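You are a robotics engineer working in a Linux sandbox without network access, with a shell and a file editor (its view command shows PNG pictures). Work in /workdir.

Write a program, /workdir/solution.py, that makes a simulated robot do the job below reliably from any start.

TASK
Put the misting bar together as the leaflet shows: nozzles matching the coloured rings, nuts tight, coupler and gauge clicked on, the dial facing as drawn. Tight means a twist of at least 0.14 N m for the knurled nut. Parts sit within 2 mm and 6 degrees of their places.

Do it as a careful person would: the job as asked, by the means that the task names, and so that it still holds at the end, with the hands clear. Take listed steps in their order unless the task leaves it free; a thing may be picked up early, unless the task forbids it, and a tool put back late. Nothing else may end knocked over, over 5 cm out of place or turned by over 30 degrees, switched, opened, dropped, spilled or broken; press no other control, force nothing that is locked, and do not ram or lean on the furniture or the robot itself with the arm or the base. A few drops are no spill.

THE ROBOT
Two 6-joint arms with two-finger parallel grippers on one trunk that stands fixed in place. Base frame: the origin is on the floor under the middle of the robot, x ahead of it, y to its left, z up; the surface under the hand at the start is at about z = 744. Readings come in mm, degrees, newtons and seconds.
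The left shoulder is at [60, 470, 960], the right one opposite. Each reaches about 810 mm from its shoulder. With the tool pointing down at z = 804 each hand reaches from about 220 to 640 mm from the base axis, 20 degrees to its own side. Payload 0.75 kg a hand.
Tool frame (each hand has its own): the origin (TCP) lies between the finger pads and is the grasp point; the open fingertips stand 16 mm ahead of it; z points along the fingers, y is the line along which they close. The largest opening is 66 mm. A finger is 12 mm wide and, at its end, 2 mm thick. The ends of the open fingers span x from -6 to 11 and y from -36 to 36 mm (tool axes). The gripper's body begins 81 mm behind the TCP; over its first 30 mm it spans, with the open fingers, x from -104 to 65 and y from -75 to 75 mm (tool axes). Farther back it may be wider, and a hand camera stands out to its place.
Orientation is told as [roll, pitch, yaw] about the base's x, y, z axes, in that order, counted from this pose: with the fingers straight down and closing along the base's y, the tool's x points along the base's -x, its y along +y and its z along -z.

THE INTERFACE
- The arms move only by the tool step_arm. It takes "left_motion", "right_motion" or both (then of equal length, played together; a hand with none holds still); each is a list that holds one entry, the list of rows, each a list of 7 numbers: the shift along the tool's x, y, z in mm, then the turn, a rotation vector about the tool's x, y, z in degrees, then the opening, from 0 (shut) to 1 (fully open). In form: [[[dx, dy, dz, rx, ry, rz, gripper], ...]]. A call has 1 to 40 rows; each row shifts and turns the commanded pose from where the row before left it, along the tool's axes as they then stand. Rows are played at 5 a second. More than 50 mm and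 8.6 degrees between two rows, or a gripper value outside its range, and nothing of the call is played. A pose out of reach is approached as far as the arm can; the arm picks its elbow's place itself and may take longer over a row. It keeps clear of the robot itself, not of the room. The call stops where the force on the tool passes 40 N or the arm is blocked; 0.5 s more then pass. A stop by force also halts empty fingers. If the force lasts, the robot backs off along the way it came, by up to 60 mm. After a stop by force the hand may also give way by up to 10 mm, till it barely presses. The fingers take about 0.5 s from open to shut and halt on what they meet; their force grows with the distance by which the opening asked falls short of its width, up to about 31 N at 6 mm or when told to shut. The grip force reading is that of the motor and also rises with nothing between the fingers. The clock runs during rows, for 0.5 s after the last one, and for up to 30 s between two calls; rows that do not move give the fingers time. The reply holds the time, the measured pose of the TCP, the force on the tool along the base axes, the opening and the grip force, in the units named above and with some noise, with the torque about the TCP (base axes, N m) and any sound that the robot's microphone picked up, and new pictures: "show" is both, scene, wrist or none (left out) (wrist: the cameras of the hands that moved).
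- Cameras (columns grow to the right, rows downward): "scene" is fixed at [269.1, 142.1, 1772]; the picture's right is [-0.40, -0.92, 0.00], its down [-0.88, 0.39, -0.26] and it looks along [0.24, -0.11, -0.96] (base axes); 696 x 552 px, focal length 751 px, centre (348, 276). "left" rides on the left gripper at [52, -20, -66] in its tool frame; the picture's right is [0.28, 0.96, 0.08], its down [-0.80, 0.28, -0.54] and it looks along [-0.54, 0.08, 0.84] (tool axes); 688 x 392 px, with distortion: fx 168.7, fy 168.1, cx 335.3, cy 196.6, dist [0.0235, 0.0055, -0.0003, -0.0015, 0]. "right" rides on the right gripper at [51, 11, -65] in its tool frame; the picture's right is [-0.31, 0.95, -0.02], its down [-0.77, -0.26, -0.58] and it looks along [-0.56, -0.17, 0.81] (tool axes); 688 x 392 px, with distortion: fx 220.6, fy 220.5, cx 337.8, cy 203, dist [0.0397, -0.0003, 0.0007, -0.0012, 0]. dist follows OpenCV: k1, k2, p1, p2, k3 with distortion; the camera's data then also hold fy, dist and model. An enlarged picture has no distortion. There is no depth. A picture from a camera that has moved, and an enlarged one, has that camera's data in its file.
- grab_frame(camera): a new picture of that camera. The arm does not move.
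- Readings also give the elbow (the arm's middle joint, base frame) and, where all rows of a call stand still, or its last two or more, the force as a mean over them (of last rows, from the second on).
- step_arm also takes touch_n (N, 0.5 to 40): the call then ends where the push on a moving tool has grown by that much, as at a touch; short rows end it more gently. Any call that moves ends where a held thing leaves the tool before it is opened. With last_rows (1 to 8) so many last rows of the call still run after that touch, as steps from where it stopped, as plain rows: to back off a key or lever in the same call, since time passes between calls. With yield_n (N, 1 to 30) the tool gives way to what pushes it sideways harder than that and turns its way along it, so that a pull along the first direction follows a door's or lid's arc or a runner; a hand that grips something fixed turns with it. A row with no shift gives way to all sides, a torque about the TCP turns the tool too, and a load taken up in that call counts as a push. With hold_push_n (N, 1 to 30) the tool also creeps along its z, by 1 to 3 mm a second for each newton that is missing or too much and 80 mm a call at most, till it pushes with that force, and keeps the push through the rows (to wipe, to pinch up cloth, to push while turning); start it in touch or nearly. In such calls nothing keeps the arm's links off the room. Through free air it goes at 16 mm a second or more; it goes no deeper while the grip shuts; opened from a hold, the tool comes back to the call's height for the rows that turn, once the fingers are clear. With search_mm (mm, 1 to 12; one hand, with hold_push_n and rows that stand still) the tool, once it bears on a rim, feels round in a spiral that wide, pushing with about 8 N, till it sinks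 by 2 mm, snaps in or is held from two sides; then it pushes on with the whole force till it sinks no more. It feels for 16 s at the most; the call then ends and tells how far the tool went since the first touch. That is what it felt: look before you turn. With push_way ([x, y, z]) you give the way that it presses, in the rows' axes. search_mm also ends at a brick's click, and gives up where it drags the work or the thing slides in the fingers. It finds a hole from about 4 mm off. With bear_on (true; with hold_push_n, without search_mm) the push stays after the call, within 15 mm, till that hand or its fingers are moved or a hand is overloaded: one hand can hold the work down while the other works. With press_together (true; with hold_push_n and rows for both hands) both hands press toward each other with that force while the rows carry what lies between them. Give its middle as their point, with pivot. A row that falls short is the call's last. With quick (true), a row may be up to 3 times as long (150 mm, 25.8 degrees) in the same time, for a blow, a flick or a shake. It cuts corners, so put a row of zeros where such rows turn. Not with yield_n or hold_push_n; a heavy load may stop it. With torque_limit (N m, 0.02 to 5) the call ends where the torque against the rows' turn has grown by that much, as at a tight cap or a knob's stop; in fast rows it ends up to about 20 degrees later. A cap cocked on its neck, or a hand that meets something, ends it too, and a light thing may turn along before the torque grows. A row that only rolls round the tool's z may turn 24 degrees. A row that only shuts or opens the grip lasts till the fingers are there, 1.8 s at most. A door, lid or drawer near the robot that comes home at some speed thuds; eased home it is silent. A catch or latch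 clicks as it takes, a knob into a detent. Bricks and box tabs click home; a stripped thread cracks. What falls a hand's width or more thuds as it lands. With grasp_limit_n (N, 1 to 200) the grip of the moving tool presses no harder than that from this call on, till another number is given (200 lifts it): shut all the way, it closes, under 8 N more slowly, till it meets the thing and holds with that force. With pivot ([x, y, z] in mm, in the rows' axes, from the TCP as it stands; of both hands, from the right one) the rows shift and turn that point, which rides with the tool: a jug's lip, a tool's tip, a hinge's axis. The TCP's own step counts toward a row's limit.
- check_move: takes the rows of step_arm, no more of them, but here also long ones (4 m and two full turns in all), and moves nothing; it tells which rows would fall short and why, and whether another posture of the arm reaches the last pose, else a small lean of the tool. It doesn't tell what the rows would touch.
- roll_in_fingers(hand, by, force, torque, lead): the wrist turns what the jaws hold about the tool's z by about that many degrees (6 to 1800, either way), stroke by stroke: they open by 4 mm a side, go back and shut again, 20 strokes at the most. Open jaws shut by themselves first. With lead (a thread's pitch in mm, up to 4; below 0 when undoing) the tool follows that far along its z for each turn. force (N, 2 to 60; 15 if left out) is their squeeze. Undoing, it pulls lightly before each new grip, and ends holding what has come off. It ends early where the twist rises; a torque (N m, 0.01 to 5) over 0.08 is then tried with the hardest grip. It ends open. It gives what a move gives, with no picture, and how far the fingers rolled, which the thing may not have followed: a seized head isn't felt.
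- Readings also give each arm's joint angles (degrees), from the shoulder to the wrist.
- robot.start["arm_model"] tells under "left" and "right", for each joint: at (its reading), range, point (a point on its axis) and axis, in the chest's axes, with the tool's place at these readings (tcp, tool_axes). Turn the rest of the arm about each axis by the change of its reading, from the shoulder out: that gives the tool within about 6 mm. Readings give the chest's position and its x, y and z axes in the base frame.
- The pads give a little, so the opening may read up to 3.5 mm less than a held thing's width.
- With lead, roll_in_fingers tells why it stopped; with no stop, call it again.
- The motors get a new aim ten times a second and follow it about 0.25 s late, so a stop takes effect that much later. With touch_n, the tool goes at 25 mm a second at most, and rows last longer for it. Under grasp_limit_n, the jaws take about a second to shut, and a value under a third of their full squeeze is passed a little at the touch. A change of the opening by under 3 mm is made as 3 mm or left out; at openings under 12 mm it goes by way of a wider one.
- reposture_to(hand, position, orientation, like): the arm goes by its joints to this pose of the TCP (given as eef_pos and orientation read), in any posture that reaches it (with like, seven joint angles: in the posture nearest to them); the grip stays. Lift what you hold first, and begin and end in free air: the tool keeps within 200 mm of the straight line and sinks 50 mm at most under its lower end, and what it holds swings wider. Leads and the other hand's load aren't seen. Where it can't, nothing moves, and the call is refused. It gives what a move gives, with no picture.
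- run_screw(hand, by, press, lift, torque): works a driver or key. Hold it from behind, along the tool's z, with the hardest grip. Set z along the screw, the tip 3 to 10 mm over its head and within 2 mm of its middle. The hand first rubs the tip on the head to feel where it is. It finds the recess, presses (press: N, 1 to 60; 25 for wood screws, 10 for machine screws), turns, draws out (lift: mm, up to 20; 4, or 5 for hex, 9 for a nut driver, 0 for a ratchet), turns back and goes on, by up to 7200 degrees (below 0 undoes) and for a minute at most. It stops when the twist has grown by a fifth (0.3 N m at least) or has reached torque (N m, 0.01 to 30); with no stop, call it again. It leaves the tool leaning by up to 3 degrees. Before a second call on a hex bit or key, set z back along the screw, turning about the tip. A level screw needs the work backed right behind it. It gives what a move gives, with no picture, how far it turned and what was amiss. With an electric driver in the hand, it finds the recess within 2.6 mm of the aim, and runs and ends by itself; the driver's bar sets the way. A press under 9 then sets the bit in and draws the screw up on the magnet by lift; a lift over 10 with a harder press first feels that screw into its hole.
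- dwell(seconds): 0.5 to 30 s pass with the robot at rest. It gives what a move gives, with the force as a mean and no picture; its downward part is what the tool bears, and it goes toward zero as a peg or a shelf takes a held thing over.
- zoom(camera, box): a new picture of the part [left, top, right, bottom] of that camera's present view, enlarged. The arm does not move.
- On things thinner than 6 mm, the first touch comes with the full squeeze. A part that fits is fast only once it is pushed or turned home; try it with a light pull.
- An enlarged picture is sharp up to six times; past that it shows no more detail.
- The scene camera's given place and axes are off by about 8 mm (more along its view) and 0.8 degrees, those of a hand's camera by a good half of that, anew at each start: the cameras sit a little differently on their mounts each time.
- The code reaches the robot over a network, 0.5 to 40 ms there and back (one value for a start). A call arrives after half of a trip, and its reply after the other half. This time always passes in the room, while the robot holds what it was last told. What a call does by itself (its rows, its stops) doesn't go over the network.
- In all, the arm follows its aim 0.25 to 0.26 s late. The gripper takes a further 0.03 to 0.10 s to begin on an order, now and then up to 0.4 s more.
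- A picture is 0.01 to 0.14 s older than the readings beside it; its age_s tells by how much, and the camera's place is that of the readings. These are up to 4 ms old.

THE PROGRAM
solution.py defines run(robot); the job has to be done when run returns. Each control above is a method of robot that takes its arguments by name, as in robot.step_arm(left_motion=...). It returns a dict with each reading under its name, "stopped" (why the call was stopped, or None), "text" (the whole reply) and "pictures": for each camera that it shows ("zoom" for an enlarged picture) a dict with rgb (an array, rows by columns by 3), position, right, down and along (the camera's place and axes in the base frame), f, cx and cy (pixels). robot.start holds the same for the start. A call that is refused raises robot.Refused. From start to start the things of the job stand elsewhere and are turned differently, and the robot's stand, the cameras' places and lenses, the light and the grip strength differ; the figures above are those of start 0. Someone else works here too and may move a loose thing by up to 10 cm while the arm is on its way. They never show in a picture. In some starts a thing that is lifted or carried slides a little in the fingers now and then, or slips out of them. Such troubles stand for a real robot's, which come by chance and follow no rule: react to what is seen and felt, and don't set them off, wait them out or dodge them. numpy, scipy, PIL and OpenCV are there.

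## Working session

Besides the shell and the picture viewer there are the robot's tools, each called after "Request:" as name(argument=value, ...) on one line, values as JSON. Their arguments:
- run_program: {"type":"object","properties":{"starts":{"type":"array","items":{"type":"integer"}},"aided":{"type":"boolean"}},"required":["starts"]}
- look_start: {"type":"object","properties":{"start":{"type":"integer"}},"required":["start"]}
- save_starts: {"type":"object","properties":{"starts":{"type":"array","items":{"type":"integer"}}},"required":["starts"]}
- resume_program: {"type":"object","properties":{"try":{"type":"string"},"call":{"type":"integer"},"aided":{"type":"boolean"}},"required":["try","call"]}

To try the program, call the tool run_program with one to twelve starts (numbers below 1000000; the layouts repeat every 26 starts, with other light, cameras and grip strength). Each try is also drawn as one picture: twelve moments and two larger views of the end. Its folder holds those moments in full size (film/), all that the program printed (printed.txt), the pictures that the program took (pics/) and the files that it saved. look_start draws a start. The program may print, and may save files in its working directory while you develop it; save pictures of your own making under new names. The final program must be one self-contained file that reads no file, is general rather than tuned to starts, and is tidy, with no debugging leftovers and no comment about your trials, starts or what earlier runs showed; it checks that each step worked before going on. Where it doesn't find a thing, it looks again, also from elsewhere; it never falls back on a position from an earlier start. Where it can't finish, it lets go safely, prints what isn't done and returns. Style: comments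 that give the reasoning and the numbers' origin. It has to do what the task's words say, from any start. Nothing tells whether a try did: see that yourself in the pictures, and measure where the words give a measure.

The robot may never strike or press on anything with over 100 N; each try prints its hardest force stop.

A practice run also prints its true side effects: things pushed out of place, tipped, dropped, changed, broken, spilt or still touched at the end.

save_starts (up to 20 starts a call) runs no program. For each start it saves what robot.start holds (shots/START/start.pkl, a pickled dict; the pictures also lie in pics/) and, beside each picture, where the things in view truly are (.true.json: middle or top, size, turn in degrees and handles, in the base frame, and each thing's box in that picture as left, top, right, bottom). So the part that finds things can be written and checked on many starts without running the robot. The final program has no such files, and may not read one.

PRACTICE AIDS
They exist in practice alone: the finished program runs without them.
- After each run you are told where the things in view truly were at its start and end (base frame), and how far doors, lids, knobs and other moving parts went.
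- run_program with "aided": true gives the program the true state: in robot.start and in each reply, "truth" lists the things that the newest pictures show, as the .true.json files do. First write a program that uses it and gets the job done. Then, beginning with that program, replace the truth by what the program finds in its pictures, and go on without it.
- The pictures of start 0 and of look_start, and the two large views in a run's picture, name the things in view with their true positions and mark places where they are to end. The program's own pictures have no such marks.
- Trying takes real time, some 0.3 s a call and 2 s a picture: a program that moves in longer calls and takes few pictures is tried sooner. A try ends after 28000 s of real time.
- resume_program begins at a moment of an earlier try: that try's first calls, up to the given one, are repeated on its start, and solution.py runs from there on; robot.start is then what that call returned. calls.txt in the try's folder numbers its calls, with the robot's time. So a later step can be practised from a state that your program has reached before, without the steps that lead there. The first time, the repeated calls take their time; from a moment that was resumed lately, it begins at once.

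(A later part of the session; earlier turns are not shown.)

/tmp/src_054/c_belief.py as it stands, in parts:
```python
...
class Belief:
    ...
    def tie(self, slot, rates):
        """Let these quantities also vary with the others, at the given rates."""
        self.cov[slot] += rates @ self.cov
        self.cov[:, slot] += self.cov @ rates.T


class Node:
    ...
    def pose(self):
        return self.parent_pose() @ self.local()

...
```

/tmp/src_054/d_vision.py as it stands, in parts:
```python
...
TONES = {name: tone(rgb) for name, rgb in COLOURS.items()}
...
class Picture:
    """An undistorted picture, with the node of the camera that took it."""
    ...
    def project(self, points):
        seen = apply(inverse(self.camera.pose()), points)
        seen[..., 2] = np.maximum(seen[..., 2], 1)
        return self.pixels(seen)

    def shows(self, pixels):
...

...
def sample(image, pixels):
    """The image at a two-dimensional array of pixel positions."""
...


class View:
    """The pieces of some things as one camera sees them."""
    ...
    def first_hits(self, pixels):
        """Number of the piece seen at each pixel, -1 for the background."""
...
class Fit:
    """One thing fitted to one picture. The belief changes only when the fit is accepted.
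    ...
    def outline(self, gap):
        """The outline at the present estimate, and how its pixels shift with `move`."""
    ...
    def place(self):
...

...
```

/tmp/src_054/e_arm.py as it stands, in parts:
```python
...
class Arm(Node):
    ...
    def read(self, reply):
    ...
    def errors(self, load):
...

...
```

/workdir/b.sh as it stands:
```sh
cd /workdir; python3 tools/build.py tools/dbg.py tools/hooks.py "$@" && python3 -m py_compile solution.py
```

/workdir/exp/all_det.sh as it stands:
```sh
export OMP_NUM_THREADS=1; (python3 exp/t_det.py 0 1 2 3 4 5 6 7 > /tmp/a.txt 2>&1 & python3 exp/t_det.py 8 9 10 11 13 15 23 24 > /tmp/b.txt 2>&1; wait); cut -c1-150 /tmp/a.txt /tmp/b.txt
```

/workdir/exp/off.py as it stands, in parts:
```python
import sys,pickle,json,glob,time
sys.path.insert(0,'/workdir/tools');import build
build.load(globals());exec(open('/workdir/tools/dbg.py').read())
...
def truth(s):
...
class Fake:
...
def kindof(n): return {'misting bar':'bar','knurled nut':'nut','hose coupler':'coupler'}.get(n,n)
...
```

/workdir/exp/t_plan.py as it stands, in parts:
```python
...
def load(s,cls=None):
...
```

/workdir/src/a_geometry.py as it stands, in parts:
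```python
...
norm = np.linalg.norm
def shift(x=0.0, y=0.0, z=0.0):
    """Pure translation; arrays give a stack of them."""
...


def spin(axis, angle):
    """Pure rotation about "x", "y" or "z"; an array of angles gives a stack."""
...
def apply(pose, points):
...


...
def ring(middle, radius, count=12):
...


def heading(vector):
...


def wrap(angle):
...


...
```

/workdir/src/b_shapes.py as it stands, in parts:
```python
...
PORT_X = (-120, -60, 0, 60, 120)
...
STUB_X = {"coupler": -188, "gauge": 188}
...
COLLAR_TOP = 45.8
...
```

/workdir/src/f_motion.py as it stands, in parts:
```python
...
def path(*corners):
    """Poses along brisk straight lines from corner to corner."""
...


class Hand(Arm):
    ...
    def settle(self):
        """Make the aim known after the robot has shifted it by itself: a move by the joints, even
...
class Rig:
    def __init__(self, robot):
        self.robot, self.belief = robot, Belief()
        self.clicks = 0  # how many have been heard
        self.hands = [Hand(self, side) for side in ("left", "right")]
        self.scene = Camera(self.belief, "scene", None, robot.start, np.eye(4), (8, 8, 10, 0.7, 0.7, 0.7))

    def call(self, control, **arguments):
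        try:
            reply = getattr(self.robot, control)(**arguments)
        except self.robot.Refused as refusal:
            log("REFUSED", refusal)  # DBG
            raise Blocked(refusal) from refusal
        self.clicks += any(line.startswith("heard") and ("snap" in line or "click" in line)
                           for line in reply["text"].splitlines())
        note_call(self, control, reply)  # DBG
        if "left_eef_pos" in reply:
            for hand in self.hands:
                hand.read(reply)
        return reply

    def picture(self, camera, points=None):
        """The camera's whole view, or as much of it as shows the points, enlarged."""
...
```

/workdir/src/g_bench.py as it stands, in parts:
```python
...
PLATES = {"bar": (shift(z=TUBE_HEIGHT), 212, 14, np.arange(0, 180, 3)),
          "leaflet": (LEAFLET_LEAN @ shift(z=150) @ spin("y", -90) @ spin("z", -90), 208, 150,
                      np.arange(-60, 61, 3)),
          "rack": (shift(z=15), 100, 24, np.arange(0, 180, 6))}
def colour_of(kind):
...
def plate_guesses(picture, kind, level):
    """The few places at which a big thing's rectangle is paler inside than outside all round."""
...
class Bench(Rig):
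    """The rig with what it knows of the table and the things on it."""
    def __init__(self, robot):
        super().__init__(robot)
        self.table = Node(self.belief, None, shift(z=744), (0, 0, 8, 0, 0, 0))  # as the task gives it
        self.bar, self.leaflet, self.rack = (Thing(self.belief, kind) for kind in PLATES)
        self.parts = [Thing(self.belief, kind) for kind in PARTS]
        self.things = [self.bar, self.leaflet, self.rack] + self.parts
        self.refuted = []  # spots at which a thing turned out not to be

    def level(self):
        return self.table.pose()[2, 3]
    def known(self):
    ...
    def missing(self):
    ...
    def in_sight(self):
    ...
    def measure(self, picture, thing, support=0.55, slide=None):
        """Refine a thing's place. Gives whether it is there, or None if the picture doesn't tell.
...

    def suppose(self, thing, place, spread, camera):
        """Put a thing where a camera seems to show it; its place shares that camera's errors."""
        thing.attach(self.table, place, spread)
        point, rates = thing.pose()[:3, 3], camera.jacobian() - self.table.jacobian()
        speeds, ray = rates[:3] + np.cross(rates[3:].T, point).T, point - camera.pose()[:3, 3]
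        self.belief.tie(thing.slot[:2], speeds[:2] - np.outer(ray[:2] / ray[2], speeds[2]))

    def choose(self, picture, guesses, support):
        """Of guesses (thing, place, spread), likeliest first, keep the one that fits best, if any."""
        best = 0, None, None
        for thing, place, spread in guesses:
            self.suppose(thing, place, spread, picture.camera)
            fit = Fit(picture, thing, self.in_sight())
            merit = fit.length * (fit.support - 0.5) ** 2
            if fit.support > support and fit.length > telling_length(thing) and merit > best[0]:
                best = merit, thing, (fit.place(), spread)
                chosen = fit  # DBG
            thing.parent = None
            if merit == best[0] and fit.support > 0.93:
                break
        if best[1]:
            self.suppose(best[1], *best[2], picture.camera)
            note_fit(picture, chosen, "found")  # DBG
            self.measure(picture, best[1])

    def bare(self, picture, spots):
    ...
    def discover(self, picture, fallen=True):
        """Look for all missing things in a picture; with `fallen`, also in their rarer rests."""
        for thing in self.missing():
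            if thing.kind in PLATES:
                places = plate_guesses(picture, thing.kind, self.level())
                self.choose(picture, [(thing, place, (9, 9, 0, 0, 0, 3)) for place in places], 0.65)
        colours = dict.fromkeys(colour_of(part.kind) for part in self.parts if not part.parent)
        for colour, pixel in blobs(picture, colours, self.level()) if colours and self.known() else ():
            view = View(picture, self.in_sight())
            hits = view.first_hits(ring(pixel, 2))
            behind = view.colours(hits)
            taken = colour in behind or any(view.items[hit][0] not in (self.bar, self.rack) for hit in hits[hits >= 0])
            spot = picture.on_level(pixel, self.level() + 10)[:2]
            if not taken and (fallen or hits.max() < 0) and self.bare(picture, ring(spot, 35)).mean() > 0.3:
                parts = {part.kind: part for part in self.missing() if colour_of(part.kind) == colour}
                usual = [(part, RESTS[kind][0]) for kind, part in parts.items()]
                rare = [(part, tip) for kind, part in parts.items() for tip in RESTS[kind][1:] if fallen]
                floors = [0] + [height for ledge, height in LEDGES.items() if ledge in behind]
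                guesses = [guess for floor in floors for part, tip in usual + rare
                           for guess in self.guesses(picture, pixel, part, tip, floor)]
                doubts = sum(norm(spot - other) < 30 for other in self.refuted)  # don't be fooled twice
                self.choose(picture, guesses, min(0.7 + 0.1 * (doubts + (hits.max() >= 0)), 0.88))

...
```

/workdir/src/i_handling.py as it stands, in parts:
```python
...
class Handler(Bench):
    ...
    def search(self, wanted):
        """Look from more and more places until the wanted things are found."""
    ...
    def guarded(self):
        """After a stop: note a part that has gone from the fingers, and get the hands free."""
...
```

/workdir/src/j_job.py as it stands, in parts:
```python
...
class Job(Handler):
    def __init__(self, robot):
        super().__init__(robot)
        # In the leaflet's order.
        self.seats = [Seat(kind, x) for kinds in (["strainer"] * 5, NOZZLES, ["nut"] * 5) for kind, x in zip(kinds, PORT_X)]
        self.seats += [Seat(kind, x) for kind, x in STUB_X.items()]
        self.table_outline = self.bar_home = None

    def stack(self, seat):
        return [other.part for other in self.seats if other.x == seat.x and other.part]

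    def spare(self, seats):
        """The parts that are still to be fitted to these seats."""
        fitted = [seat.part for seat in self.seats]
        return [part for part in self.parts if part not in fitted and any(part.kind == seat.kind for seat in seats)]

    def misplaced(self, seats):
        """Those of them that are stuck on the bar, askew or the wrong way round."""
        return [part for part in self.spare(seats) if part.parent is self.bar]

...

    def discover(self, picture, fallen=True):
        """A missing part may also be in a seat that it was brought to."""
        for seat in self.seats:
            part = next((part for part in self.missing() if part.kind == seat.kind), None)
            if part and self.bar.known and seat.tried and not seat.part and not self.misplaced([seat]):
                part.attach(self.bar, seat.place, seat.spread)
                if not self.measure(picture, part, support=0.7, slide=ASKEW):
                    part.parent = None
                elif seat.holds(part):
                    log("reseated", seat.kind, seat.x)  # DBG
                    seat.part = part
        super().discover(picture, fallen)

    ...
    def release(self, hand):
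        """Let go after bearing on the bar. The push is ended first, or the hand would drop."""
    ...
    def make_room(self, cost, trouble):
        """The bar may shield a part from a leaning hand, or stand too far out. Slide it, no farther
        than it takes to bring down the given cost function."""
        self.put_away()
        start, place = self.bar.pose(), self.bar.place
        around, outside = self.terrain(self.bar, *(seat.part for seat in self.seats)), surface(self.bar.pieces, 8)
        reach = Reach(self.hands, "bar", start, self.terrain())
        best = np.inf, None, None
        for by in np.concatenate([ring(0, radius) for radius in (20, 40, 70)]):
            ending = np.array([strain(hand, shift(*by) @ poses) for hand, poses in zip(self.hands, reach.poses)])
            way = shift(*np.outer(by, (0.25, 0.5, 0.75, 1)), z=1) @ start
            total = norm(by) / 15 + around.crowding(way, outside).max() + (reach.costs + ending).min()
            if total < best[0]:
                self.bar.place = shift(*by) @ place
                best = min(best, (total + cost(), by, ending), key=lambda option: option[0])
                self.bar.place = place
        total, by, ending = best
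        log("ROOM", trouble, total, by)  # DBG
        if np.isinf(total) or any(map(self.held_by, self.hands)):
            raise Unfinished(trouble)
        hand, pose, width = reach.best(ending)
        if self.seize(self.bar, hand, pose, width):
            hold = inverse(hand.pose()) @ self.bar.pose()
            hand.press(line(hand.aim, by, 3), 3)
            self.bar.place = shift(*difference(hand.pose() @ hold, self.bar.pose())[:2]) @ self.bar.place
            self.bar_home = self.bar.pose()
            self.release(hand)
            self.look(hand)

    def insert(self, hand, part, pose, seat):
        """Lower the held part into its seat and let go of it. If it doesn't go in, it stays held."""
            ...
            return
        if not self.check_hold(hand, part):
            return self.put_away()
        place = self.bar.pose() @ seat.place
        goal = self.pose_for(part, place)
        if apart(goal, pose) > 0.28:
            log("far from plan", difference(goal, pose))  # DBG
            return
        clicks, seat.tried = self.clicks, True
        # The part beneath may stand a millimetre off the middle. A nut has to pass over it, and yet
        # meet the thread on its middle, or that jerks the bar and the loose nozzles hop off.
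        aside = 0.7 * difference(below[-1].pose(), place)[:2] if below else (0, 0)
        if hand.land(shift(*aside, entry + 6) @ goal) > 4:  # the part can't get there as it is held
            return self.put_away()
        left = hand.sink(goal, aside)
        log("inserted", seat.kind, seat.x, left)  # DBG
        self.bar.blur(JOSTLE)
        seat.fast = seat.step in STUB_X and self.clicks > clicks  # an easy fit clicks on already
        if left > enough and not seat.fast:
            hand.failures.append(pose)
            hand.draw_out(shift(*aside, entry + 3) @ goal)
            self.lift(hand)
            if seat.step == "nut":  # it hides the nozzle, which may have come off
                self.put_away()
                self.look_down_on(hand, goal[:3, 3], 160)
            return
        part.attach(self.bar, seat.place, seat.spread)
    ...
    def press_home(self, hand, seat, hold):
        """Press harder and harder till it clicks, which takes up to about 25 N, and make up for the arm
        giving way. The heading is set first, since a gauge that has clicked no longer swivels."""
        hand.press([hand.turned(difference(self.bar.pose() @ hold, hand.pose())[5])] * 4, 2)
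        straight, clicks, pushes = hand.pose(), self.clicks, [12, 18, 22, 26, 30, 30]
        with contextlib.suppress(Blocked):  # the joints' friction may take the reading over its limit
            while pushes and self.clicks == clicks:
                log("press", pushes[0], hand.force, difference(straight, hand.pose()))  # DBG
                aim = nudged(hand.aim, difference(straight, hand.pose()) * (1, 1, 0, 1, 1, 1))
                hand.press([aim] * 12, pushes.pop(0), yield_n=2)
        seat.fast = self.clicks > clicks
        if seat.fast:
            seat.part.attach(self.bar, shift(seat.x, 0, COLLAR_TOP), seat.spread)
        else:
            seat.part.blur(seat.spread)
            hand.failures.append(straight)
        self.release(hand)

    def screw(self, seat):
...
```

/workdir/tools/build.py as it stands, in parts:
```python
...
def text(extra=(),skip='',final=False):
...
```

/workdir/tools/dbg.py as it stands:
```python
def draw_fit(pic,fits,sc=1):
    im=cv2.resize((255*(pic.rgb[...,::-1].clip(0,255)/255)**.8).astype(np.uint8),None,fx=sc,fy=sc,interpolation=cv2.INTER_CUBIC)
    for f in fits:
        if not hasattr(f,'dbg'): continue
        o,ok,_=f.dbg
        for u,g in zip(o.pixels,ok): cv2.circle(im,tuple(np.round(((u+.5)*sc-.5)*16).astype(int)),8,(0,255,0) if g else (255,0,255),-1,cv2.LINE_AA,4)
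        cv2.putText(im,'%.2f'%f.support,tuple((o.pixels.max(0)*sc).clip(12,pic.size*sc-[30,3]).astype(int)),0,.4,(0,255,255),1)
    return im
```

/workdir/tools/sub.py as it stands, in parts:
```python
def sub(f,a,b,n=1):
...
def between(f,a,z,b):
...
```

```bash
cd /workdir && cat tools/sub.py && cat > /tmp/e.py <<'E'
import sys;sys.path.insert(0,'/workdir/tools')
from sub import *
sub('f','''        self.clicks = 0  # how many have been heard
''','')
sub('f','''        self.clicks += any(line.startswith("heard") and ("snap" in line or "click" in line)
                           for line in reply["text"].splitlines())
''','')
sub('j','''        self.table_outline = self.bar_home = None
''','''        self.table_outline = self.bar_home = None
        self.clicks = 0

    def call(self, control, **arguments):
        """Listen at every call. Coupler and gauge, in this order, may click on at a light touch or
        only as the fingers let go, and they pop if they come off again."""
        reply = super().call(control, **arguments)
        heard = " ".join(text for text in reply["text"].splitlines() if text.startswith("heard"))
        self.clicks += heard.count("snap") + heard.count("click") - heard.count("pop")
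        for earlier, seat in enumerate(self.seats[-2:]):
            seat.fast = self.clicks > earlier
        return reply
''')
sub('j','''        clicks, seat.tried = self.clicks, True
''','''        seat.tried = True
''')
sub('j','''        seat.fast = seat.step in STUB_X and self.clicks > clicks  # an easy fit clicks on already
''','')
sub('j','''        straight, clicks, pushes = hand.pose(), self.clicks, [12, 18, 22, 26, 30, 30]
''','''        straight, pushes = hand.pose(), [12, 18, 22, 26, 30, 30]
''')
sub('j','''while pushes and self.clicks == clicks:''','''while pushes and not seat.fast:''')
sub('j','''        seat.fast = self.clicks > clicks
        if seat.fast:''','''        self.release(hand)
        if seat.fast:''')
sub('j','''            hand.failures.append(straight)
        self.release(hand)
''','''            hand.failures.append(straight)
''')
sub('g','''        """Put a thing where a camera seems to show it; its place shares that camera's errors."""
''','''        """Put a thing where a camera seems to show it. Gives the rates at which its x and y then
        share that camera's errors."""
''')
sub('g','''        self.belief.tie(thing.slot[:2], speeds[:2] - np.outer(ray[:2] / ray[2], speeds[2]))
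''','''        shared = speeds[:2] - np.outer(ray[:2] / ray[2], speeds[2])
        self.belief.tie(thing.slot[:2], shared)
        return shared
''')
sub('g','''            self.suppose(thing, place, spread, picture.camera)
            fit = Fit''','''            shared = self.suppose(thing, place, spread, picture.camera)
            fit = Fit''')
sub('g','''                best = merit, thing, (fit.place(), spread)
''','''                # The fit's correction of the camera isn't kept, so neither is the place's share in it.
                best = merit, thing, (shift(*-shared @ fit.gain @ fit.move) @ fit.place(), spread)
''')
sub('g','''            self.measure(picture, best[1])
''','''            if not self.measure(picture, best[1]):
                best[1].parent = None
''')
sub('g','''    def suppose(self''','''    def turned_round(self, picture):
        """Whether the bar's two collars show each other's colours; its outline is alike both ways."""
        tops = np.insert(np.concatenate([ring((x, 0), 10, 24) for x in STUB_X.values()]), 2, COLLAR_TOP, axis=1)
        pixels, view = picture.project(apply(self.bar.pose(), tops)), View(picture, self.in_sight())
        own = np.repeat([colour_of(kind) for kind in STUB_X], 24)
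        shown = picture.shows(pixels) & (view.colours(view.first_hits(pixels)) == own)
        seen = np.array(list(TONES))[norm(sample(picture.tone, pixels[:, None]) - list(TONES.values()), axis=-1).argmin(1)]
        if (seen == own[::-1])[shown].any(): log("collars", (seen == own)[shown].sum(), (seen == own[::-1])[shown].sum(), shown.sum())  # DBG
        return (seen == own[::-1])[shown].sum() > max(6, 0.4 * shown.sum())

    def suppose(self''')
sub('g','''        colours = dict.fromkeys(''','''        if self.bar.known and self.turned_round(picture):
            log("TURNED ROUND")  # DBG
            self.bar.place = self.bar.place @ spin("z", 180)
        colours = dict.fromkeys(''')
sub('i','''        for hand in self.hands:
            hand.settle()
        with self.guarded():
''','''        self.discover(self.picture(self.scene), fallen=False)  # once parked, the arms hide other things
        for hand in self.hands:
            hand.settle()
        with self.guarded():
''')
E
python3 /tmp/e.py; grep -n "def ring" -A6 src/a_geometry.py; ls shots | tr '\n' ' '; nproc; cat > exp/t_first.py <<'E'
exec(open('/workdir/exp/off.py').read())
FITS=[];L=[]
def note_fit(p,f,tag=''): FITS.append((f,tag))
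def log(*a): L.append(' '.join(map(str,a)))
for s in sys.argv[1:]:
    st=pickle.load(open(f'/workdir/shots/{s}/start.pkl','rb'));b=Bench(Fake([st]));FITS.clear();L.clear()
    p=Picture(st['pictures']['scene'],b.scene);b.discover(p,False);T=truth(s);out=[]
    for x in b.known():
        c=[t for t in T if kindof(t['name'])==x.kind]
        if x.kind in('leaflet','rack'): continue
        d=[norm(apply(x.pose(),(0,0,{'coupler':23,'gauge':35}.get(x.kind,0)))[:2]-t['centre'][:2]) for t in c]
        if x.kind=='bar': out.append('bar %.0f %.0f'%(d[0],wrap(heading(x.pose()[:3,0])-c[0]['yaw'])) if c else 'bar ?')
        elif min(d,default=99)>55: out.append('FALSE %s %s'%(x.kind,x.pose()[:2,3]))
    print(s,len(b.known()),' '.join('%s%.2f/%d'%(f.thing.kind[:3],f.support,f.length) for f,t in FITS if not t and f.thing.kind in PLATES),*out,*L,flush=True)
    cv2.imwrite(f'/workdir/v/f{s}.jpg',draw_fit(p,[f for f,t in FITS if not t]))
E
S=$(ls shots); OMP_NUM_THREADS=1 timeout 550 xargs -P2 -n10 python3 exp/t_first.py <<< "$S" > /tmp/first.txt 2>&1; wc -l /tmp/first.txt; grep -vE "^[0-9]+ [0-9]+ bar(0\.[89]|1)[0-9.]*/[0-9]+ lea[^ ]* rac[^ ]* bar [0-9]+ -?[0-9]$" /tmp/first.txt | cut -c1-150
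```

```text
def sub(f,a,b,n=1):
    import glob
    if len(f)==1: f=glob.glob(f'/workdir/src/{f}_*.py')[0]
    s=open(f).read();assert a in s,(f,a);open(f,'w').write(s.replace(a,b,n))
def between(f,a,z,b):
    import glob
    if len(f)==1: f=glob.glob(f'/workdir/src/{f}_*.py')[0]
    s=open(f).read();i=s.index(a);j=s.index(z,i+1) if z else len(s);open(f,'w').write(s[:i]+b+s[j:])
81:def ring(middle, radius, count=12):
82-    around = np.arange(count) * 2 * np.pi / count
83-    return middle + radius * np.c_[np.cos(around), np.sin(around)]
84-
85-
86-def heading(vector):
87-    return np.arctan2(vector[..., 1], vector[..., 0]) / RAD
0 1 10 101 1040 1041 1042 1043 1044 1045 1046 1047 1048 1049 1050 1051 1052 1053 1054 1055 1056 1057 1058 1059 1060 1061 1062 1063 1064 1065 1066 1067 1068 1069 1070 1071 1072 1073 1074 1075 1076 1077 1078 1079 1080 1081 1082 1083 1084 1085 1086 1087 1088 1089 1090 1091 1092 1093 1094 1095 1096 1097 1098 1099 11 12 127 13 14 15 16 17 18 19 2 20 21 22 23 24 25 26 27 28 3 4 41 49 5 50 52 53 54 6 7 75 8 9 2
98 /tmp/first.txt
1046 15 bar0.97/843 lea1.00/588 bar 22 0 FALSE coupler [294.8 286.5]
0 15 bar0.97/1398 lea0.86/582 rac0.96/423 bar 7 -0 FALSE gauge [ 594.9 -134.4] FALSE coupler [649.2 161.4]
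1047 19 bar0.97/760 lea1.00/578 rac0.93/707 bar 7 1 FALSE gauge [468.1 394. ] FALSE coupler [569.4 -62.1]
1 18 bar0.97/978 lea1.00/588 bar 8 -1 FALSE gauge [ 565.5 -208.4] FALSE coupler [ 390.4 -256.3]
1048 15 bar0.98/1054 lea0.98/582 bar 8 2 FALSE coupler [ 392.3 -207.3]
10 16 bar0.98/1171 lea0.86/579 rac0.97/696 bar 5 -0 FALSE gauge [594.9 -39.3] FALSE coupler [ 541.4 -199.7]
101 14 bar0.98/980 lea0.97/571 rac0.97/724 bar 4 1 FALSE gauge [598.2 -60.3] FALSE coupler [638.6  61.4]
1049 16 bar0.92/935 lea0.88/558 bar 12 -1 FALSE gauge [647.3 148.8] FALSE coupler [509.2   1.4]
1040 16 bar0.96/804 lea0.83/492 bar 5 -0 FALSE gauge [ 538.9 -176.8]
1050 16 bar0.98/1013 lea0.85/587 rac0.90/553 bar 7 0 FALSE gauge [588.2 -39.7] FALSE coupler [ 534.9 -199.7]
1041 16 bar0.97/1071 lea1.00/589 bar 10 -1 FALSE gauge [ 559.6 -214.5] FALSE coupler [ 384.4 -262.4]
1051 14 bar0.88/1061 lea1.00/574 bar 4 0 FALSE gauge [ 263.2 -226.1]
1042 13 bar0.98/816 lea1.00/591 bar 7 -0 FALSE gauge [ 717.5 -295.4] FALSE nut [255.5 118.2]
1052 15 bar0.99/959 lea1.00/532 bar 6 0 FALSE gauge [347.7 -64.3] FALSE coupler [321.  112.2]
1053 15 bar0.96/1004 lea1.00/589 bar 11 -1 FALSE gauge [ 571.9 -129. ] FALSE coupler [295.  -94.1]
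1043 17 bar0.89/1158 lea0.97/470 bar 9 0 FALSE gauge [400.8 -26.8] FALSE coupler [ 622.5 -138.1]
1044 18 bar0.96/1160 lea0.98/527 rac0.97/420 bar 2 -0 FALSE gauge [644.9  71.4] FALSE coupler [ 619.9 -233. ]
1054 18 bar0.73/751 lea0.97/441 rac1.00/709 bar 20 -0 FALSE coupler [314.4 309. ]
1045 16 bar0.79/516 lea1.00/371 rac0.98/682 bar 49 -180 FALSE gauge [ 435.2 -512.8] FALSE coupler [ 573.9 -413.9]
1055 16 bar0.98/1499 lea0.86/584 rac1.00/363 bar 5 1 FALSE gauge [355.6 -28.5] FALSE coupler [384.1 270.8]
1056 17 bar0.96/1353 lea0.86/588 bar 7 1 FALSE gauge [ 623.3 -213. ] FALSE coupler [442.9  40. ]
1066 20 bar0.96/1221 lea0.80/557 rac1.00/615 bar 2 -0 FALSE gauge [ 591.1 -131.2] FALSE coupler [644.6 165.3]
1057 13 bar0.98/713 lea0.65/533 bar 11 1 FALSE coupler [334.2  47.4]
1067 15 bar0.97/853 lea1.00/551 bar 9 -0 FALSE gauge [ 561.3 -213.9]
1058 18 bar0.98/873 lea1.00/377 rac1.00/679 bar 14 0 FALSE gauge [ 327.3 -263.6]
1068 20 bar0.95/1200 lea0.96/496 rac0.92/557 bar 11 -0 FALSE gauge [ 669.2 -261.8] FALSE coupler [401.1 298.1]
1059 17 bar0.93/1004 lea0.99/503 bar 2 -1 FALSE gauge [337.6  41.5] FALSE coupler [449.8 370.1]
1069 19 bar0.94/1248 lea0.87/532 rac1.00/621 bar 12 -1 FALSE gauge [395.6 -27.8] FALSE coupler [ 615.1 -143.2]
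1060 20 bar0.95/1206 lea0.93/510 rac0.97/499 bar 7 1 FALSE gauge [ 597.2 -431.7] FALSE coupler [363.6 343.8]
1070 15 bar0.81/1214 lea0.85/585 bar 15 0 FALSE gauge [637.5  88.8] FALSE coupler [ 615.3 -215.9]
1061 19 bar0.96/1110 lea0.86/488 rac0.99/549 bar 12 -1 FALSE gauge [ 719.5 -310.8] FALSE coupler [ 333.  -171.1]
1071 20 bar0.94/1285 lea0.90/483 rac0.99/499 bar 8 0 FALSE gauge [ 495.  -516.3] FALSE coupler [ 633.7 -417.5]
1062 20 bar0.90/1061 lea0.85/490 rac0.96/457 bar 8 0 FALSE gauge [404.5 405.3] FALSE coupler [327.1 448.8]
1072 19 bar0.97/1452 lea0.83/522 rac1.00/658 bar 8 -1 FALSE gauge [ 488.6 -390.7] FALSE coupler [307.9 263.2]
1063 16 bar0.91/737 lea1.00/554 bar 10 -0 FALSE gauge [611.1 -63.3]
1073 17 bar0.91/800 lea0.86/589 rac0.95/668 bar 16 -0 FALSE gauge [467.  378.3] FALSE coupler [562.7 -78.4]
1064 13 bar0.95/1234 lea0.94/581 bar 5 0 FALSE gauge [ 608.5 -133.7]
1074 17 bar0.96/1187 lea0.86/587 bar 2 0 FALSE gauge [ 390.4 -352.7] FALSE coupler [ 389.1 -209. ]
1065 20 bar0.95/1311 lea0.90/468 rac1.00/591 bar 15 1 FALSE gauge [ 530.4 -201.1] FALSE coupler [437.  371.9]
1075 20 bar0.95/1239 lea0.89/508 rac1.00/630 bar 5 -0 FALSE gauge [634.   62.1] FALSE coupler [497.2 -86.2]
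1076 19 bar0.97/1300 lea0.86/537 rac1.00/660 bar 6 0 FALSE gauge [589.3 -31.7] FALSE coupler [ 536.6 -191.6]
1086 16 bar0.77/504 lea1.00/379 rac0.84/528 bar 122 -180 FALSE gauge [ 585.7 -438.1] FALSE coupler [362.5 339.6]
1077 12 bar0.98/904 lea0.98/594 bar 8 -0 FALSE gauge [ 253.3 -229.9] FALSE nut [308.  208.9]
1087 18 bar0.95/1228 lea0.96/499 rac0.94/465 bar 13 -1 FALSE gauge [ 719.2 -310.6] FALSE coupler [ 329.2 -170.4]
1078 14 bar0.97/1025 lea0.88/574 bar 2 0 FALSE gauge [346.5 -68.9] FALSE coupler [320.5 107.1]
1079 19 bar0.98/1146 lea0.97/488 rac0.95/507 bar 1 -0 FALSE gauge [ 581.5 -135.8] FALSE coupler [ 304.  -102.7]
1088 19 bar0.91/1014 lea0.95/508 rac0.99/518 bar 18 1 FALSE gauge [392.5 406.4]
1080 13 bar0.94/1034 lea0.86/528 bar 1 -0 FALSE gauge [ 706.2 -181.5] FALSE coupler [330.2 313.9] FALSE nut [323.5 234.7]
1089 16 bar0.97/1359 lea0.85/593 bar 5 0 FALSE gauge [637.4 194. ] FALSE coupler [678.3 315.4]
1090 14 bar0.98/1427 lea0.86/584 bar 7 0 FALSE gauge [ 617.5 -140.1] FALSE coupler [ 514.6 -168. ]
1081 10 bar0.92/1150 lea0.85/591 bar 13 -1 FALSE gauge [356.4 -38.2]
1091 18 bar0.98/1441 lea0.83/583 bar 10 -0 FALSE gauge [ 515.6 -225.2] FALSE coupler [429.8 350.6]
1082 19 bar0.94/1317 lea0.85/543 rac1.00/639 bar 10 0 FALSE gauge [ 617.9 -207.9] FALSE coupler [440.2  45. ]
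1092 17 bar0.97/1081 lea0.99/590 bar 3 -0 FALSE gauge [ 584.9 -134. ] FALSE coupler [640.4 161.8]
1083 16 bar0.95/847 lea0.88/521 rac0.99/496 bar 10 -0 FALSE coupler [342.9  35.6]
1093 18 bar0.94/1288 lea0.89/527 rac1.00/637 bar 7 -1 FALSE gauge [ 570.5 -207.5] FALSE coupler [ 394.5 -253.8]
1084 14 bar0.98/888 lea1.00/575 bar 13 1 FALSE coupler [ 523.  -392.7] FALSE nut [ 307.9 -374.9] FALSE nut [ 293.6 -267. ]
1085 19 bar0.95/1272 lea0.84/548 rac0.96/550 bar 6 -0 FALSE gauge [344.   38.4] FALSE coupler [454. 368.]
1094 17 bar0.98/760 lea0.87/516 rac0.99/671 bar 9 -1 FALSE gauge [ 729.2 -305. ] FALSE coupler [466. 260.]
1096 14 bar0.92/1169 lea0.86/569 bar 12 -0 FALSE gauge [636.3  84.4] FALSE coupler [ 612.3 -220.1]
1095 17 bar0.89/1115 lea0.89/443 rac0.98/461 bar 10 0 FALSE gauge [415.  -40.6] FALSE coupler [ 635.9 -153.4]
1097 17 bar0.98/707 lea0.92/470 bar 6 0 FALSE gauge [ 497.2 -529.3] FALSE coupler [ 635.7 -429.6]
16 18 bar0.97/925 lea0.86/588 bar 9 0 FALSE gauge [ 568.6 -228.5] FALSE nut [357.3 -19.3] FALSE nut [ 387.8 -469.6]
1098 18 lea0.92/428 FALSE gauge [ 500.3 -391.9] FALSE coupler [306.2 262.7]
17 16 bar0.97/910 lea0.89/577 bar 15 0 FALSE coupler [329.9  43.8]
1099 15 bar0.99/1062 lea0.86/587 bar 7 1 FALSE gauge [461.6 401.8] FALSE coupler [563.6 -53.6]
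18 16 bar0.96/1049 lea0.98/589 bar 5 0 FALSE gauge [ 394.5 -251.6]
11 18 bar0.95/964 lea0.99/583 bar 2 -0 FALSE gauge [ 262.8 -227.4] FALSE coupler [ 522.1 -397.6]
19 14 bar0.97/1130 lea0.87/594 bar 6 -0 FALSE gauge [334.1  39.8] FALSE coupler [444.9 368.9]
2 20 bar0.97/1322 lea1.00/402 rac0.99/559 bar 13 1 FALSE gauge [ 731.2 -382.3] FALSE coupler [452.1 173.7]
12 18 bar0.98/686 lea0.97/445 bar 6 -1 FALSE gauge [341.6 -71.7] FALSE coupler [317.9 105.6]
127 18 bar0.98/1005 lea1.00/594 rac0.94/697 bar 13 1 FALSE gauge [585.   35.4] FALSE coupler [625.5 156.8]
20 15 bar0.97/928 lea0.99/587 bar 11 1 FALSE gauge [ 584.6 -438. ]
21 17 bar0.97/998 lea0.84/588 bar 10 0 FALSE gauge [ 722.  -297.2] FALSE coupler [ 331.4 -163. ]
13 17 bar0.94/633 lea0.93/498 rac1.00/623 bar 10 0 FALSE nut [ 348.4 -594. ] FALSE nut [ 442.9 -238.7]
22 16 bar0.94/774 lea1.00/442 rac1.00/680 bar 9 -1 FALSE coupler [337.2 457.2] FALSE nut [380.5 265.9] FALSE nut [ 397.8 -197.2]
14 12 bar0.93/1012 lea0.85/576 bar 11 1 FALSE gauge [ 697.7 -178.1]
23 17 bar0.99/1057 lea0.99/577 bar 8 0 FALSE gauge [636.4 196.8] FALSE coupler [677.3 318.2]
15 18 bar0.99/1264 lea0.92/522 rac0.95/629 bar 2 -0 FALSE gauge [352.7 -31.3] FALSE coupler [381.6 245.8]
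24 15 bar0.98/1402 lea0.90/583 rac1.00/670 bar 7 0 FALSE gauge [ 605.1 -134. ] FALSE coupler [ 502.4 -161.9]
25 18 bar0.83/789 lea0.95/389 rac1.00/677 bar 22 1 FALSE coupler [364.4 425.5]
52 15 bar0.94/1075 lea0.86/584 bar 11 0 FALSE gauge [ 585.2 -122.8] FALSE coupler [636.5 173.6]
26 16 bar0.97/920 lea0.86/582 bar 9 -0 FALSE gauge [ 540.9 -172.2] FALSE coupler [594.4 124.3]
53 17 bar0.97/834 lea1.00/507 bar 9 -0 FALSE gauge [ 563.  -210.4] FALSE coupler [ 388. -259.]
27 15 bar0.98/1042 lea0.99/588 bar 16 0 FALSE gauge [ 559.5 -204.3]
54 14 bar0.98/1135 lea1.00/584 rac1.00/408 bar 14 -0 FALSE gauge [ 723.6 -403.8] FALSE coupler [456.7 157.6]
6 14 bar0.93/808 lea1.00/577 bar 9 0
28 18 bar0.73/1173 lea0.94/308 rac0.95/690 bar 14 -0 FALSE gauge [ 665.7 -234.2]
7 17 bar0.98/991 lea0.86/578 bar 17 1 FALSE gauge [443.8 396.7] FALSE coupler [545.9 -59.1]
3 20 bar0.94/921 lea0.93/436 rac0.93/359 bar 5 1 FALSE gauge [403.7 -31.1] FALSE coupler [ 624.7 -141.6]
75 18 bar0.96/1211 lea0.85/583 rac0.96/420 bar 4 -0 FALSE gauge [637.6 191. ] FALSE coupler [679.4 311.8]
4 14 bar0.95/1254 lea0.81/531 rac1.00/617 bar 14 -1 FALSE gauge [639.5  59.3] FALSE coupler [ 613.2 -245.8]
8 15 bar0.97/1235 lea0.85/586 bar 9 1 FALSE coupler [ 380.7 -214.5]
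41 20 bar0.96/1255 lea0.83/539 rac1.00/623 bar 7 0 FALSE gauge [359.8 -28.6] FALSE coupler [387.2 248.6]
9 19 bar0.96/1200 lea0.80/542 bar 6 -0 FALSE gauge [636.3 -43.2] FALSE coupler [ 500.2 -192.1]
49 16 bar0.93/706 lea1.00/542 bar 11 1 FALSE gauge [593.9 -63.3] FALSE coupler [633.4  58.7]
5 18 bar0.96/1353 lea1.00/435 rac1.00/670 bar 5 -1 FALSE gauge [ 436.1 -526.3]
50 13 bar0.93/1025 lea0.85/590 bar 13 -0 FALSE gauge [ 618.1 -145.2]
```

```bash
cd /workdir && cat > /tmp/e.py <<'E'
import sys;sys.path.insert(0,'/workdir/tools')
from sub import *
between('g','    def turned_round(self','    def suppose(self','')
between('g','    def discover(self','        colours = dict.fromkeys(','''    def align_bar(self, picture):
        """The bar's outline also fits fairly the wrong way round, or some ports farther along. These
        ways are compared in every picture, until one of them explains clearly the most outline."""
        places = [self.bar.place @ shift(x) @ spin("z", angle) for x in sorted(PORT_X, key=abs) for angle in (0, 180)]
        merits = 20 * np.eye(len(places))[0]  # a picture that shows little changes nothing
        for number, place in enumerate(places):
            self.bar.place = place
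            fit = Fit(picture, self.bar, self.in_sight())
            merits[number] += fit.length * (fit.support - 0.6)
        log("align", merits.argmax(), merits.round())  # DBG
        self.bar.place = places[merits.argmax()]
        self.bar_in_doubt = merits.max() < max(np.sort(merits)[-2], 0) + 150

    def spot_big_things(self, picture):
        self.bar_in_doubt |= not self.bar.known
        for thing in self.missing():
            if thing.kind in PLATES:
                places = plate_guesses(picture, thing.kind, self.level())
                self.choose(picture, [(thing, place, (9, 9, 0, 0, 0, 3)) for place in places], 0.65)
        if self.bar.known and self.bar_in_doubt:
            self.align_bar(picture)

    def discover(self, picture, fallen=True):
        """Look for all missing things in a picture; with `fallen`, also in their rarer rests."""
        self.spot_big_things(picture)
''')
sub('g','''turned out not to be
''','''turned out not to be
        self.bar_in_doubt = True
''')
sub('i','''self.discover(self.picture(self.scene), fallen=False)  # once parked, the arms hide other things''','''self.spot_big_things(self.picture(self.scene))  # the arms may hide them once they are parked''')
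E
python3 /tmp/e.py; sed -i 's/b.discover(p,False);T/t0=time.time();b.spot_big_things(p);L.append("%.1fs"%(time.time()-t0));T/' exp/t_first.py; mkdir -p /tmp/x; S=$(ls shots); OMP_NUM_THREADS=1 timeout 550 xargs -P2 -n10 python3 exp/t_first.py <<< "$S" > /tmp/first.txt 2>&1; wc -l /tmp/first.txt; python3 - <<'E'
import re,numpy as np
L=[]
for l in open('/tmp/first.txt'):
    m=re.search(r'align (\d) \[(.*)\]',l)
    if not m: print(l.strip());continue
    v=np.sort(np.array(m[2].split(),float));L.append(v[-1]-max(v[-2],0))
    if m[1]!='0' or L[-1]<150 or not re.search(r'bar \d+ -?\d ',l): print(re.sub(' +',' ',l.strip()))
print(np.percentile(L,[0,10,50,90]))
E
```

```text
98 /tmp/first.txt
1046 2 bar0.97/843 lea1.00/588 bar 19 0 align 0 [ 322. 203. -214. -239. -106. -53. -434. -431. -308. -281.] 2.7s
1047 3 bar0.97/760 lea1.00/578 rac0.93/707 bar 9 1 align 0 [ 282. 167. -206. -199. -136. -113. -423. -422. -110. -81.] 2.8s
1049 2 bar0.92/935 lea0.88/558 bar 13 -1 align 0 [ 316. 190. -100. -134. -146. -84. -165. -166. -367. -337.] 4.9s
1041 2 bar0.97/1071 lea1.00/589 bar 8 -1 align 0 [ 415. 276. 10. -34. -6. 36. -157. -132. -134. -107.] 2.7s
1051 2 bar0.88/1061 lea1.00/574 bar 7 0 align 0 [ 368. 270. -314. -328. 137. 160. -434. -439. 59. 57.] 3.5s
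1042 2 bar0.98/816 lea1.00/591 bar 10 -0 align 0 [ 325. 255. 61. 25. -118. -81. -228. -211. -315. -298.] 2.3s
1052 2 bar0.99/959 lea1.00/532 bar 2 1 align 0 [ 394. 263. -102. -128. -94. -40. -285. -258. -371. -351.] 2.7s
1053 2 bar0.96/1004 lea1.00/589 bar 7 -1 align 0 [ 366. 224. -159. -179. 11. 59. -385. -364. -138. -110.] 2.7s
1054 3 bar0.73/751 lea0.97/441 rac1.00/709 bar 21 -1 align 0 [ 178. 128. -105. -137. -21. 8. -299. -278. -280. -289.] 3.8s
1045 3 bar0.79/516 lea1.00/371 rac0.98/682 bar 18 -0 align 5 [ 122. 71. -104. -139. 112. 165. -394. -391. -50. -27.] 4.1s
1057 2 bar0.98/713 lea0.65/533 bar 10 1 align 0 [ 286. 169. -348. -342. -117. -82. -397. -387. -105. -70.] 2.9s
1067 2 bar0.97/853 lea1.00/551 bar 7 -0 align 0 [ 329. 244. -78. -115. 117. 184. -274. -252. -45. -19.] 3.1s
1058 3 bar0.98/873 lea1.00/377 rac1.00/679 bar 13 0 align 0 [ 333. 223. -150. -184. -112. -48. -335. -327. -244. -207.] 2.6s
1063 2 bar0.91/737 lea1.00/554 bar 16 -0 align 0 [ 270. 146. -138. -169. -200. -140. -186. -187. -376. -336.] 3.7s
1073 3 bar0.91/800 lea0.86/589 rac0.95/668 bar 13 -0 align 0 [ 276. 132. -405. -391. 61. 87. -484. -471. 23. 52.] 4.0s
1077 2 bar0.98/904 lea0.98/594 bar 4 -0 align 0 [ 357. 269. -87. -93. 11. 31. -325. -293. -82. -71.] 2.4s
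1086 3 bar0.77/504 lea1.00/379 rac0.84/528 bar 14 -0 align 7 [ 88. 35. 94. 134. -97. -109. 160. 197. -275. -290.] 3.0s
1080 2 bar0.94/1034 lea0.86/528 bar 2 -0 align 0 [ 363. 238. 62. 60. -331. -303. -14. 3. -480. -454.] 3.0s
1083 3 bar0.95/847 lea0.88/521 rac0.99/496 bar 7 -0 align 0 [ 333. 185. 13. -50. -54. -18. -207. -166. -214. -192.] 2.9s
1094 3 bar0.98/760 lea0.87/516 rac0.99/671 bar 10 -1 align 0 [ 317. 184. -119. -168. -197. -153. -256. -217. -417. -411.] 4.4s
1097 2 bar0.98/707 lea0.92/470 bar 6 0 align 0 [ 299. 192. -122. -142. -178. -109. -235. -224. -296. -265.] 3.5s
1098 1 lea0.92/428 2.7s
17 2 bar0.97/910 lea0.89/577 bar 11 0 align 0 [ 331. 185. -321. -334. 11. 32. -476. -482. -84. -49.] 2.7s
18 2 bar0.96/1049 lea0.98/589 bar 6 0 align 0 [ 372. 233. -247. -277. -94. -39. -444. -427. -313. -284.] 2.6s
11 2 bar0.95/964 lea0.99/583 bar 5 -0 align 0 [ 377. 228. -288. -290. -95. -81. -423. -421. -312. -302.] 2.4s
19 2 bar0.97/1130 lea0.87/594 bar 6 -0 align 0 [ 427. 298. -236. -253. -75. -34. -415. -387. -197. -173.] 2.8s
12 2 bar0.98/686 lea0.97/445 bar 8 -0 align 0 [ 279. 150. -206. -232. -124. -100. -435. -431. -239. -212.] 3.1s
127 3 bar0.98/1005 lea1.00/594 rac0.94/697 bar 6 1 align 0 [ 406. 307. 5. -11. 4. 41. -66. -45. -168. -142.] 2.4s
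20 2 bar0.97/928 lea0.99/587 bar 11 1 align 0 [ 363. 221. 35. 5. -34. 4. -144. -113. -270. -256.] 3.0s
13 3 bar0.94/633 lea0.93/498 rac1.00/623 bar 10 0 align 0 [ 244. 125. -172. -236. -85. -64. -346. -328. -152. -159.] 3.2s
22 3 bar0.94/774 lea1.00/442 rac1.00/680 bar 6 -1 align 0 [ 291. 176. -111. -128. -51. 8. -293. -286. 12. 45.] 2.6s
23 2 bar0.99/1057 lea0.99/577 bar 6 0 align 0 [ 431. 292. -101. -123. -206. -169. -295. -293. -393. -362.] 2.5s
25 3 bar0.83/789 lea0.95/389 rac1.00/677 bar 22 0 align 0 [ 190. 124. -15. -46. 69. 103. -253. -234. -76. -37.] 3.5s
53 2 bar0.97/834 lea1.00/507 bar 7 -0 align 0 [ 308. 196. -247. -258. -115. -63. -437. -431. -167. -138.] 2.6s
27 2 bar0.98/1042 lea0.99/588 bar 15 0 align 0 [ 423. 285. -15. -54. -137. -95. -156. -136. -254. -225.] 2.7s
28 3 bar0.73/1173 lea0.94/308 rac0.95/690 bar 12 -0 align 0 [ 222. 74. -289. -312. -166. -102. -463. -443. -329. -287.] 4.3s
6 2 bar0.93/808 lea1.00/577 bar 11 0 align 0 [ 286. 175. -217. -244. 140. 160. -434. -424. -25. -8.] 2.7s
49 2 bar0.93/706 lea1.00/542 bar 13 1 align 0 [ 253. 143. -130. -152. -212. -162. -160. -160. -348. -312.] 3.8s
[ 37.  108.8 171.  227. ]
```

```bash
cd /workdir && cat > /tmp/e.py <<'E'
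import sys;sys.path.insert(0,'/workdir/tools')
from sub import *
between('g','    def align_bar(self','    def discover(self','''    def align_bar(self, picture):
        """The bar's outline also fits fairly the wrong way round, or some ports farther along. Keep
        the way that has explained the most outline so far."""
        places = [self.bar.place @ shift(x) @ spin("z", angle) for x in sorted(PORT_X, key=abs) for angle in (0, 180)]
        merits = [self.bar_lead] + [0] * (len(places) - 1)
        for number, place in enumerate(places):
            self.bar.place = place
            fit = Fit(picture, self.bar, self.in_sight())
            merits[number] += fit.length * max(fit.support - 0.6, 0)
        log("align", np.argmax(merits), np.round(merits))  # DBG
        self.bar.place, self.bar_lead = places[np.argmax(merits)], max(merits) - sorted(merits)[-2]

    def spot_big_things(self, picture):
        if not self.bar.known:
            self.bar_lead = 0
        for thing in self.missing():
            if thing.kind in PLATES:
                places = plate_guesses(picture, thing.kind, self.level())
                self.choose(picture, [(thing, place, (9, 9, 0, 0, 0, 3)) for place in places], 0.65)
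        if self.bar.known and self.bar_lead < 400:  # a full view adds about 170
            self.align_bar(picture)

''')
sub('g','''        self.bar_in_doubt = True
''','''        self.bar_lead = 0  # mm of outline by which the bar's present way beats the next best
''')
E
python3 /tmp/e.py; bash b.sh; python3 exp/t_first.py 1045 1086 0; bash exp/all_det.sh 2>&1 | grep -v align | cut -c1-130
```

```text
1045 3 bar0.79/516 lea1.00/371 rac0.98/682 bar 18 -0 align 5 [102.  71.   0.   0. 112. 165.   0.   0.   0.   0.] 4.2s
1086 3 bar0.77/504 lea1.00/379 rac0.84/528 bar 14 -0 align 7 [ 68.  35.  94. 134.   0.   0. 160. 197.   0.   0.] 3.0s
0 3 bar0.97/1398 lea0.86/582 rac0.96/423 bar 8 -0 align 0 [506. 318.   0.   0.   0.   0.   0.   0.   0.   0.] 3.5s
0 scene err 7.7 rel 0.7 sc 1.001 [] []
0 9s err 3.8 rel 0.7 sc 1.001 [] [] dz -0.4 sd 3.1
1 scene err 7.3 rel 0.8 sc 1.000 [] []
1 9s err 5.2 rel 0.7 sc 1.000 [] [] dz -6.5 sd 3.0
2 scene err 12.2 rel 0.8 sc 1.004 ['leaflet', 'strainer', 'nut'] ['MISS strainer [625.0, 21.0]', 'MISS knurled nut [651.0, -206.0]
2 20s err 2.9 rel 0.8 sc 1.002 [] [] dz -1.0 sd 3.4
3 scene err 7.8 rel 1.6 sc 1.001 ['strainer'] ['MISS strainer [297.0, -93.0]']
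3 9s err 2.0 rel 0.8 sc 1.000 [] [] dz 1.9 sd 3.0
4 scene err 15.2 rel 0.8 sc 1.000 ['rack', 'yellow nozzle', 'green nozzle', 'yellow nozzle', 'strainer', 'strainer', 'strainer', '
4 12s err 6.9 rel 0.7 sc 1.001 [] [] dz -5.9 sd 3.0
5 scene err 7.0 rel 0.7 sc 1.001 ['gauge'] []
5 9s err 8.5 rel 0.6 sc 1.000 [] [] dz -0.5 sd 3.1
6 scene err 10.4 rel 1.3 sc 1.001 [] []
6 8s err 11.2 rel 0.6 sc 1.001 [] [] dz 1.4 sd 3.0
7 scene err 17.4 rel 1.4 sc 1.001 [] []
7 8s err 4.3 rel 0.7 sc 1.001 [] [] dz 2.9 sd 3.0
8 scene err 9.8 rel 0.8 sc 1.002 [] []
8 10s err 2.3 rel 0.7 sc 1.001 [] [] dz 0.5 sd 3.0
9 scene err 5.9 rel 0.6 sc 1.001 ['coupler', 'red nozzle', 'yellow nozzle', 'green nozzle', 'yellow nozzle', 'strainer', 'strainer
9 14s err 3.5 rel 0.8 sc 1.000 [] [] dz -0.4 sd 3.0
10 scene err 6.8 rel 0.9 sc 1.001 [] []
10 9s err 6.9 rel 0.7 sc 1.000 [] [] dz -4.3 sd 3.0
11 scene err 2.1 rel 1.1 sc 1.001 [] []
11 8s err 10.2 rel 0.8 sc 1.001 [] [] dz -2.4 sd 3.1
13 scene err 11.0 rel 0.0 sc 1.012 ['bar', 'rack', 'gauge', 'coupler', 'yellow nozzle', 'green nozzle', 'green nozzle', 'yellow no
gone strainer [591.9 274.1 733. ]
gone red nozzle [ 248.6 -365.6  733.7]
gone nut [ 571.8 -159.8  734.4]
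gone nut [ 431.7 -416.8  734.4]
gone nut [ 487.7 -385.9  734.4]
gone nut [ 477.5 -275.3  732.9]
13 19s err 15.2 rel 0.9 sc 1.001 [] [] dz -4.6 sd 3.1
15 scene err 4.0 rel 0.5 sc 0.999 ['gauge', 'strainer', 'strainer', 'nut', 'nut', 'nut'] ['MISS strainer [422.0, 111.0]', 'MISS st
15 11s err 3.9 rel 0.7 sc 1.000 [] [] dz 2.7 sd 3.0
23 scene err 6.6 rel 0.9 sc 1.000 ['rack', 'green nozzle', 'strainer'] ['MISS strainer [377.0, 634.0]', 'MISS green nozzle [297.0,
23 11s err 2.7 rel 0.6 sc 1.000 [] [] dz -4.2 sd 3.1
24 scene err 8.2 rel 0.9 sc 1.001 [] []
24 8s err 3.8 rel 0.6 sc 0.999 [] [] dz -0.6 sd 3.0
```

```bash
cd /workdir && python3 exp/t_det.py -v 13 | cut -c1-420; python3 - <<'E'
exec(open('/workdir/exp/off.py').read())
print([(t['name'][:9],t['centre'][:2]) for t in truth(13)])
E
```

```text
0 scene 2.9s +lea1.00/559 lea1.00/559 +red1.00/61 red1.00/61 +str0.94/43 str0.94/43 +nut1.00/115 nut1.00/115 +nut1.00/114 nut1.00/115 +nut0.75/86 nut0.75/86
1 scene 1.1s 
2 scene 1.1s 
3 scene 1.5s +nut1.00/55 nut1.00/55
4 scene 1.0s 
13 scene err 11.0 rel 0.0 sc 1.012 ['bar', 'rack', 'gauge', 'coupler', 'yellow nozzle', 'green nozzle', 'green nozzle', 'yellow nozzle', 'strainer', 'strainer', 'strainer', 'strainer', 'nut'] ['MISS misting bar [526.0, -26.0]', 'MISS red nozzle [286.0, -380.0]', 'MISS strainer [315.0, -62.0]', 'MISS yellow nozzle [295.0, 76.0]', 'MISS strainer [298.0, -6.0]', 'MISS green nozzle [408.0, 324.0]', 'MISS strainer [360.0,
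6 left 0.0s fin0.98/89
7 left 0.0s fin0.99/68
align 0 [333. 194.   1.   0.  13.  58.   0.   0.   0.   0.]
9 left 3.9s lea1.00/631 nut0.73/74 +bar0.90/831 bar0.95/815 +rac0.95/624 rac0.95/624 +cou0.98/150 cou0.97/150 +str0.99/69 str0.99/67 +str0.94/72 str0.94/72 +str1.00/49 str1.00/50 +str0.99/42 str1.00/42 +yel0.93/69 yel0.90/69 +yel0.93/63 yel0.93/63 +gre1.00/83 gre1.00/83 +nut1.00/115 nut1.00/115
gone strainer [591.9 274.1 733. ]
align 0 [388. 175.   0.   0.   0.   0.   0.   0.   0.   0.]
8 left 1.6s bar0.98/639 lea1.00/388 rac0.98/700 cou0.95/135 yel0.88/36 gre1.00/69 yel0.91/73 str0.96/25 str0.95/85 str0.78/46 str0.00/69 nut0.98/139 +gre1.00/93 gre1.00/93 +str1.00/66 str1.00/66
align 0 [372.  94.  15.   0.   0.   0.   0.  53.   0.   0.]
5 left 0.9s bar0.96/447 lea1.00/118 rac0.99/650 gre1.00/66
11 right 0.1s fin0.84/109
12 right 0.0s fin0.43/93
gone red nozzle [ 248.6 -365.6  733.7]
gone nut [ 571.8 -159.8  734.4]
gone nut [ 431.7 -416.8  734.4]
gone nut [ 487.7 -385.9  734.4]
align 0 [553. 190.   0.   0.  50. 127.   0.   0.   0.   0.]
14 right 2.1s bar0.92/931 lea0.74/404 rac0.92/543 cou1.00/137 red0.00/100 yel1.00/72 gre1.00/65 gre1.00/97 yel1.00/76 str1.00/66 str1.00/65 str1.00/63 str0.97/65 nut0.96/116 nut0.38/52 nut0.25/134 nut0.25/59 +red1.00/96 red1.00/96 +gau1.00/146 gau1.00/142 +nut1.00/135 nut1.00/135 +nut0.96/81 nut0.96/81
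gone nut [ 477.5 -275.3  732.9]
align 0 [518.  62.   0.   0.   0.   0.   0.   0.   0.   0.]
13 right 1.8s bar0.88/534 lea0.98/160 rac0.88/245 gau0.94/231 cou0.93/152 red1.00/83 gre1.00/66 str1.00/62 str0.99/81 str0.95/32 nut1.00/150 nut0.07/112 nut1.00/125 +nut1.00/113 nut1.00/113
10 right 0.5s bar0.98/666 str1.00/43 nut1.00/64 nut1.00/107 +nut1.00/112 nut1.00/112
13 19s err 15.2 rel 0.9 sc 1.001 [] [] dz -4.6 sd 3.1
[('misting b', [526.0, -26.0]), ('strainer', [626.0, 264.0]), ('red nozzl', [286.0, -380.0]), ('strainer', [315.0, -62.0]), ('yellow no', [295.0, 76.0]), ('strainer', [298.0, -6.0]), ('green noz', [408.0, 324.0]), ('strainer', [360.0, -34.0]), ('green noz', [382.0, -90.0]), ('strainer', [383.0, -159.0]), ('yellow no', [324.0, 127.0]), ('knurled n', [371.0, 13.0]), ('knurled n', [443.0, 273.0]), ('knurled n', [528.0, -404.0]), ('knurled n', [510.0, -294.0]), ('hose coup', [327.0, -113.0])]
```

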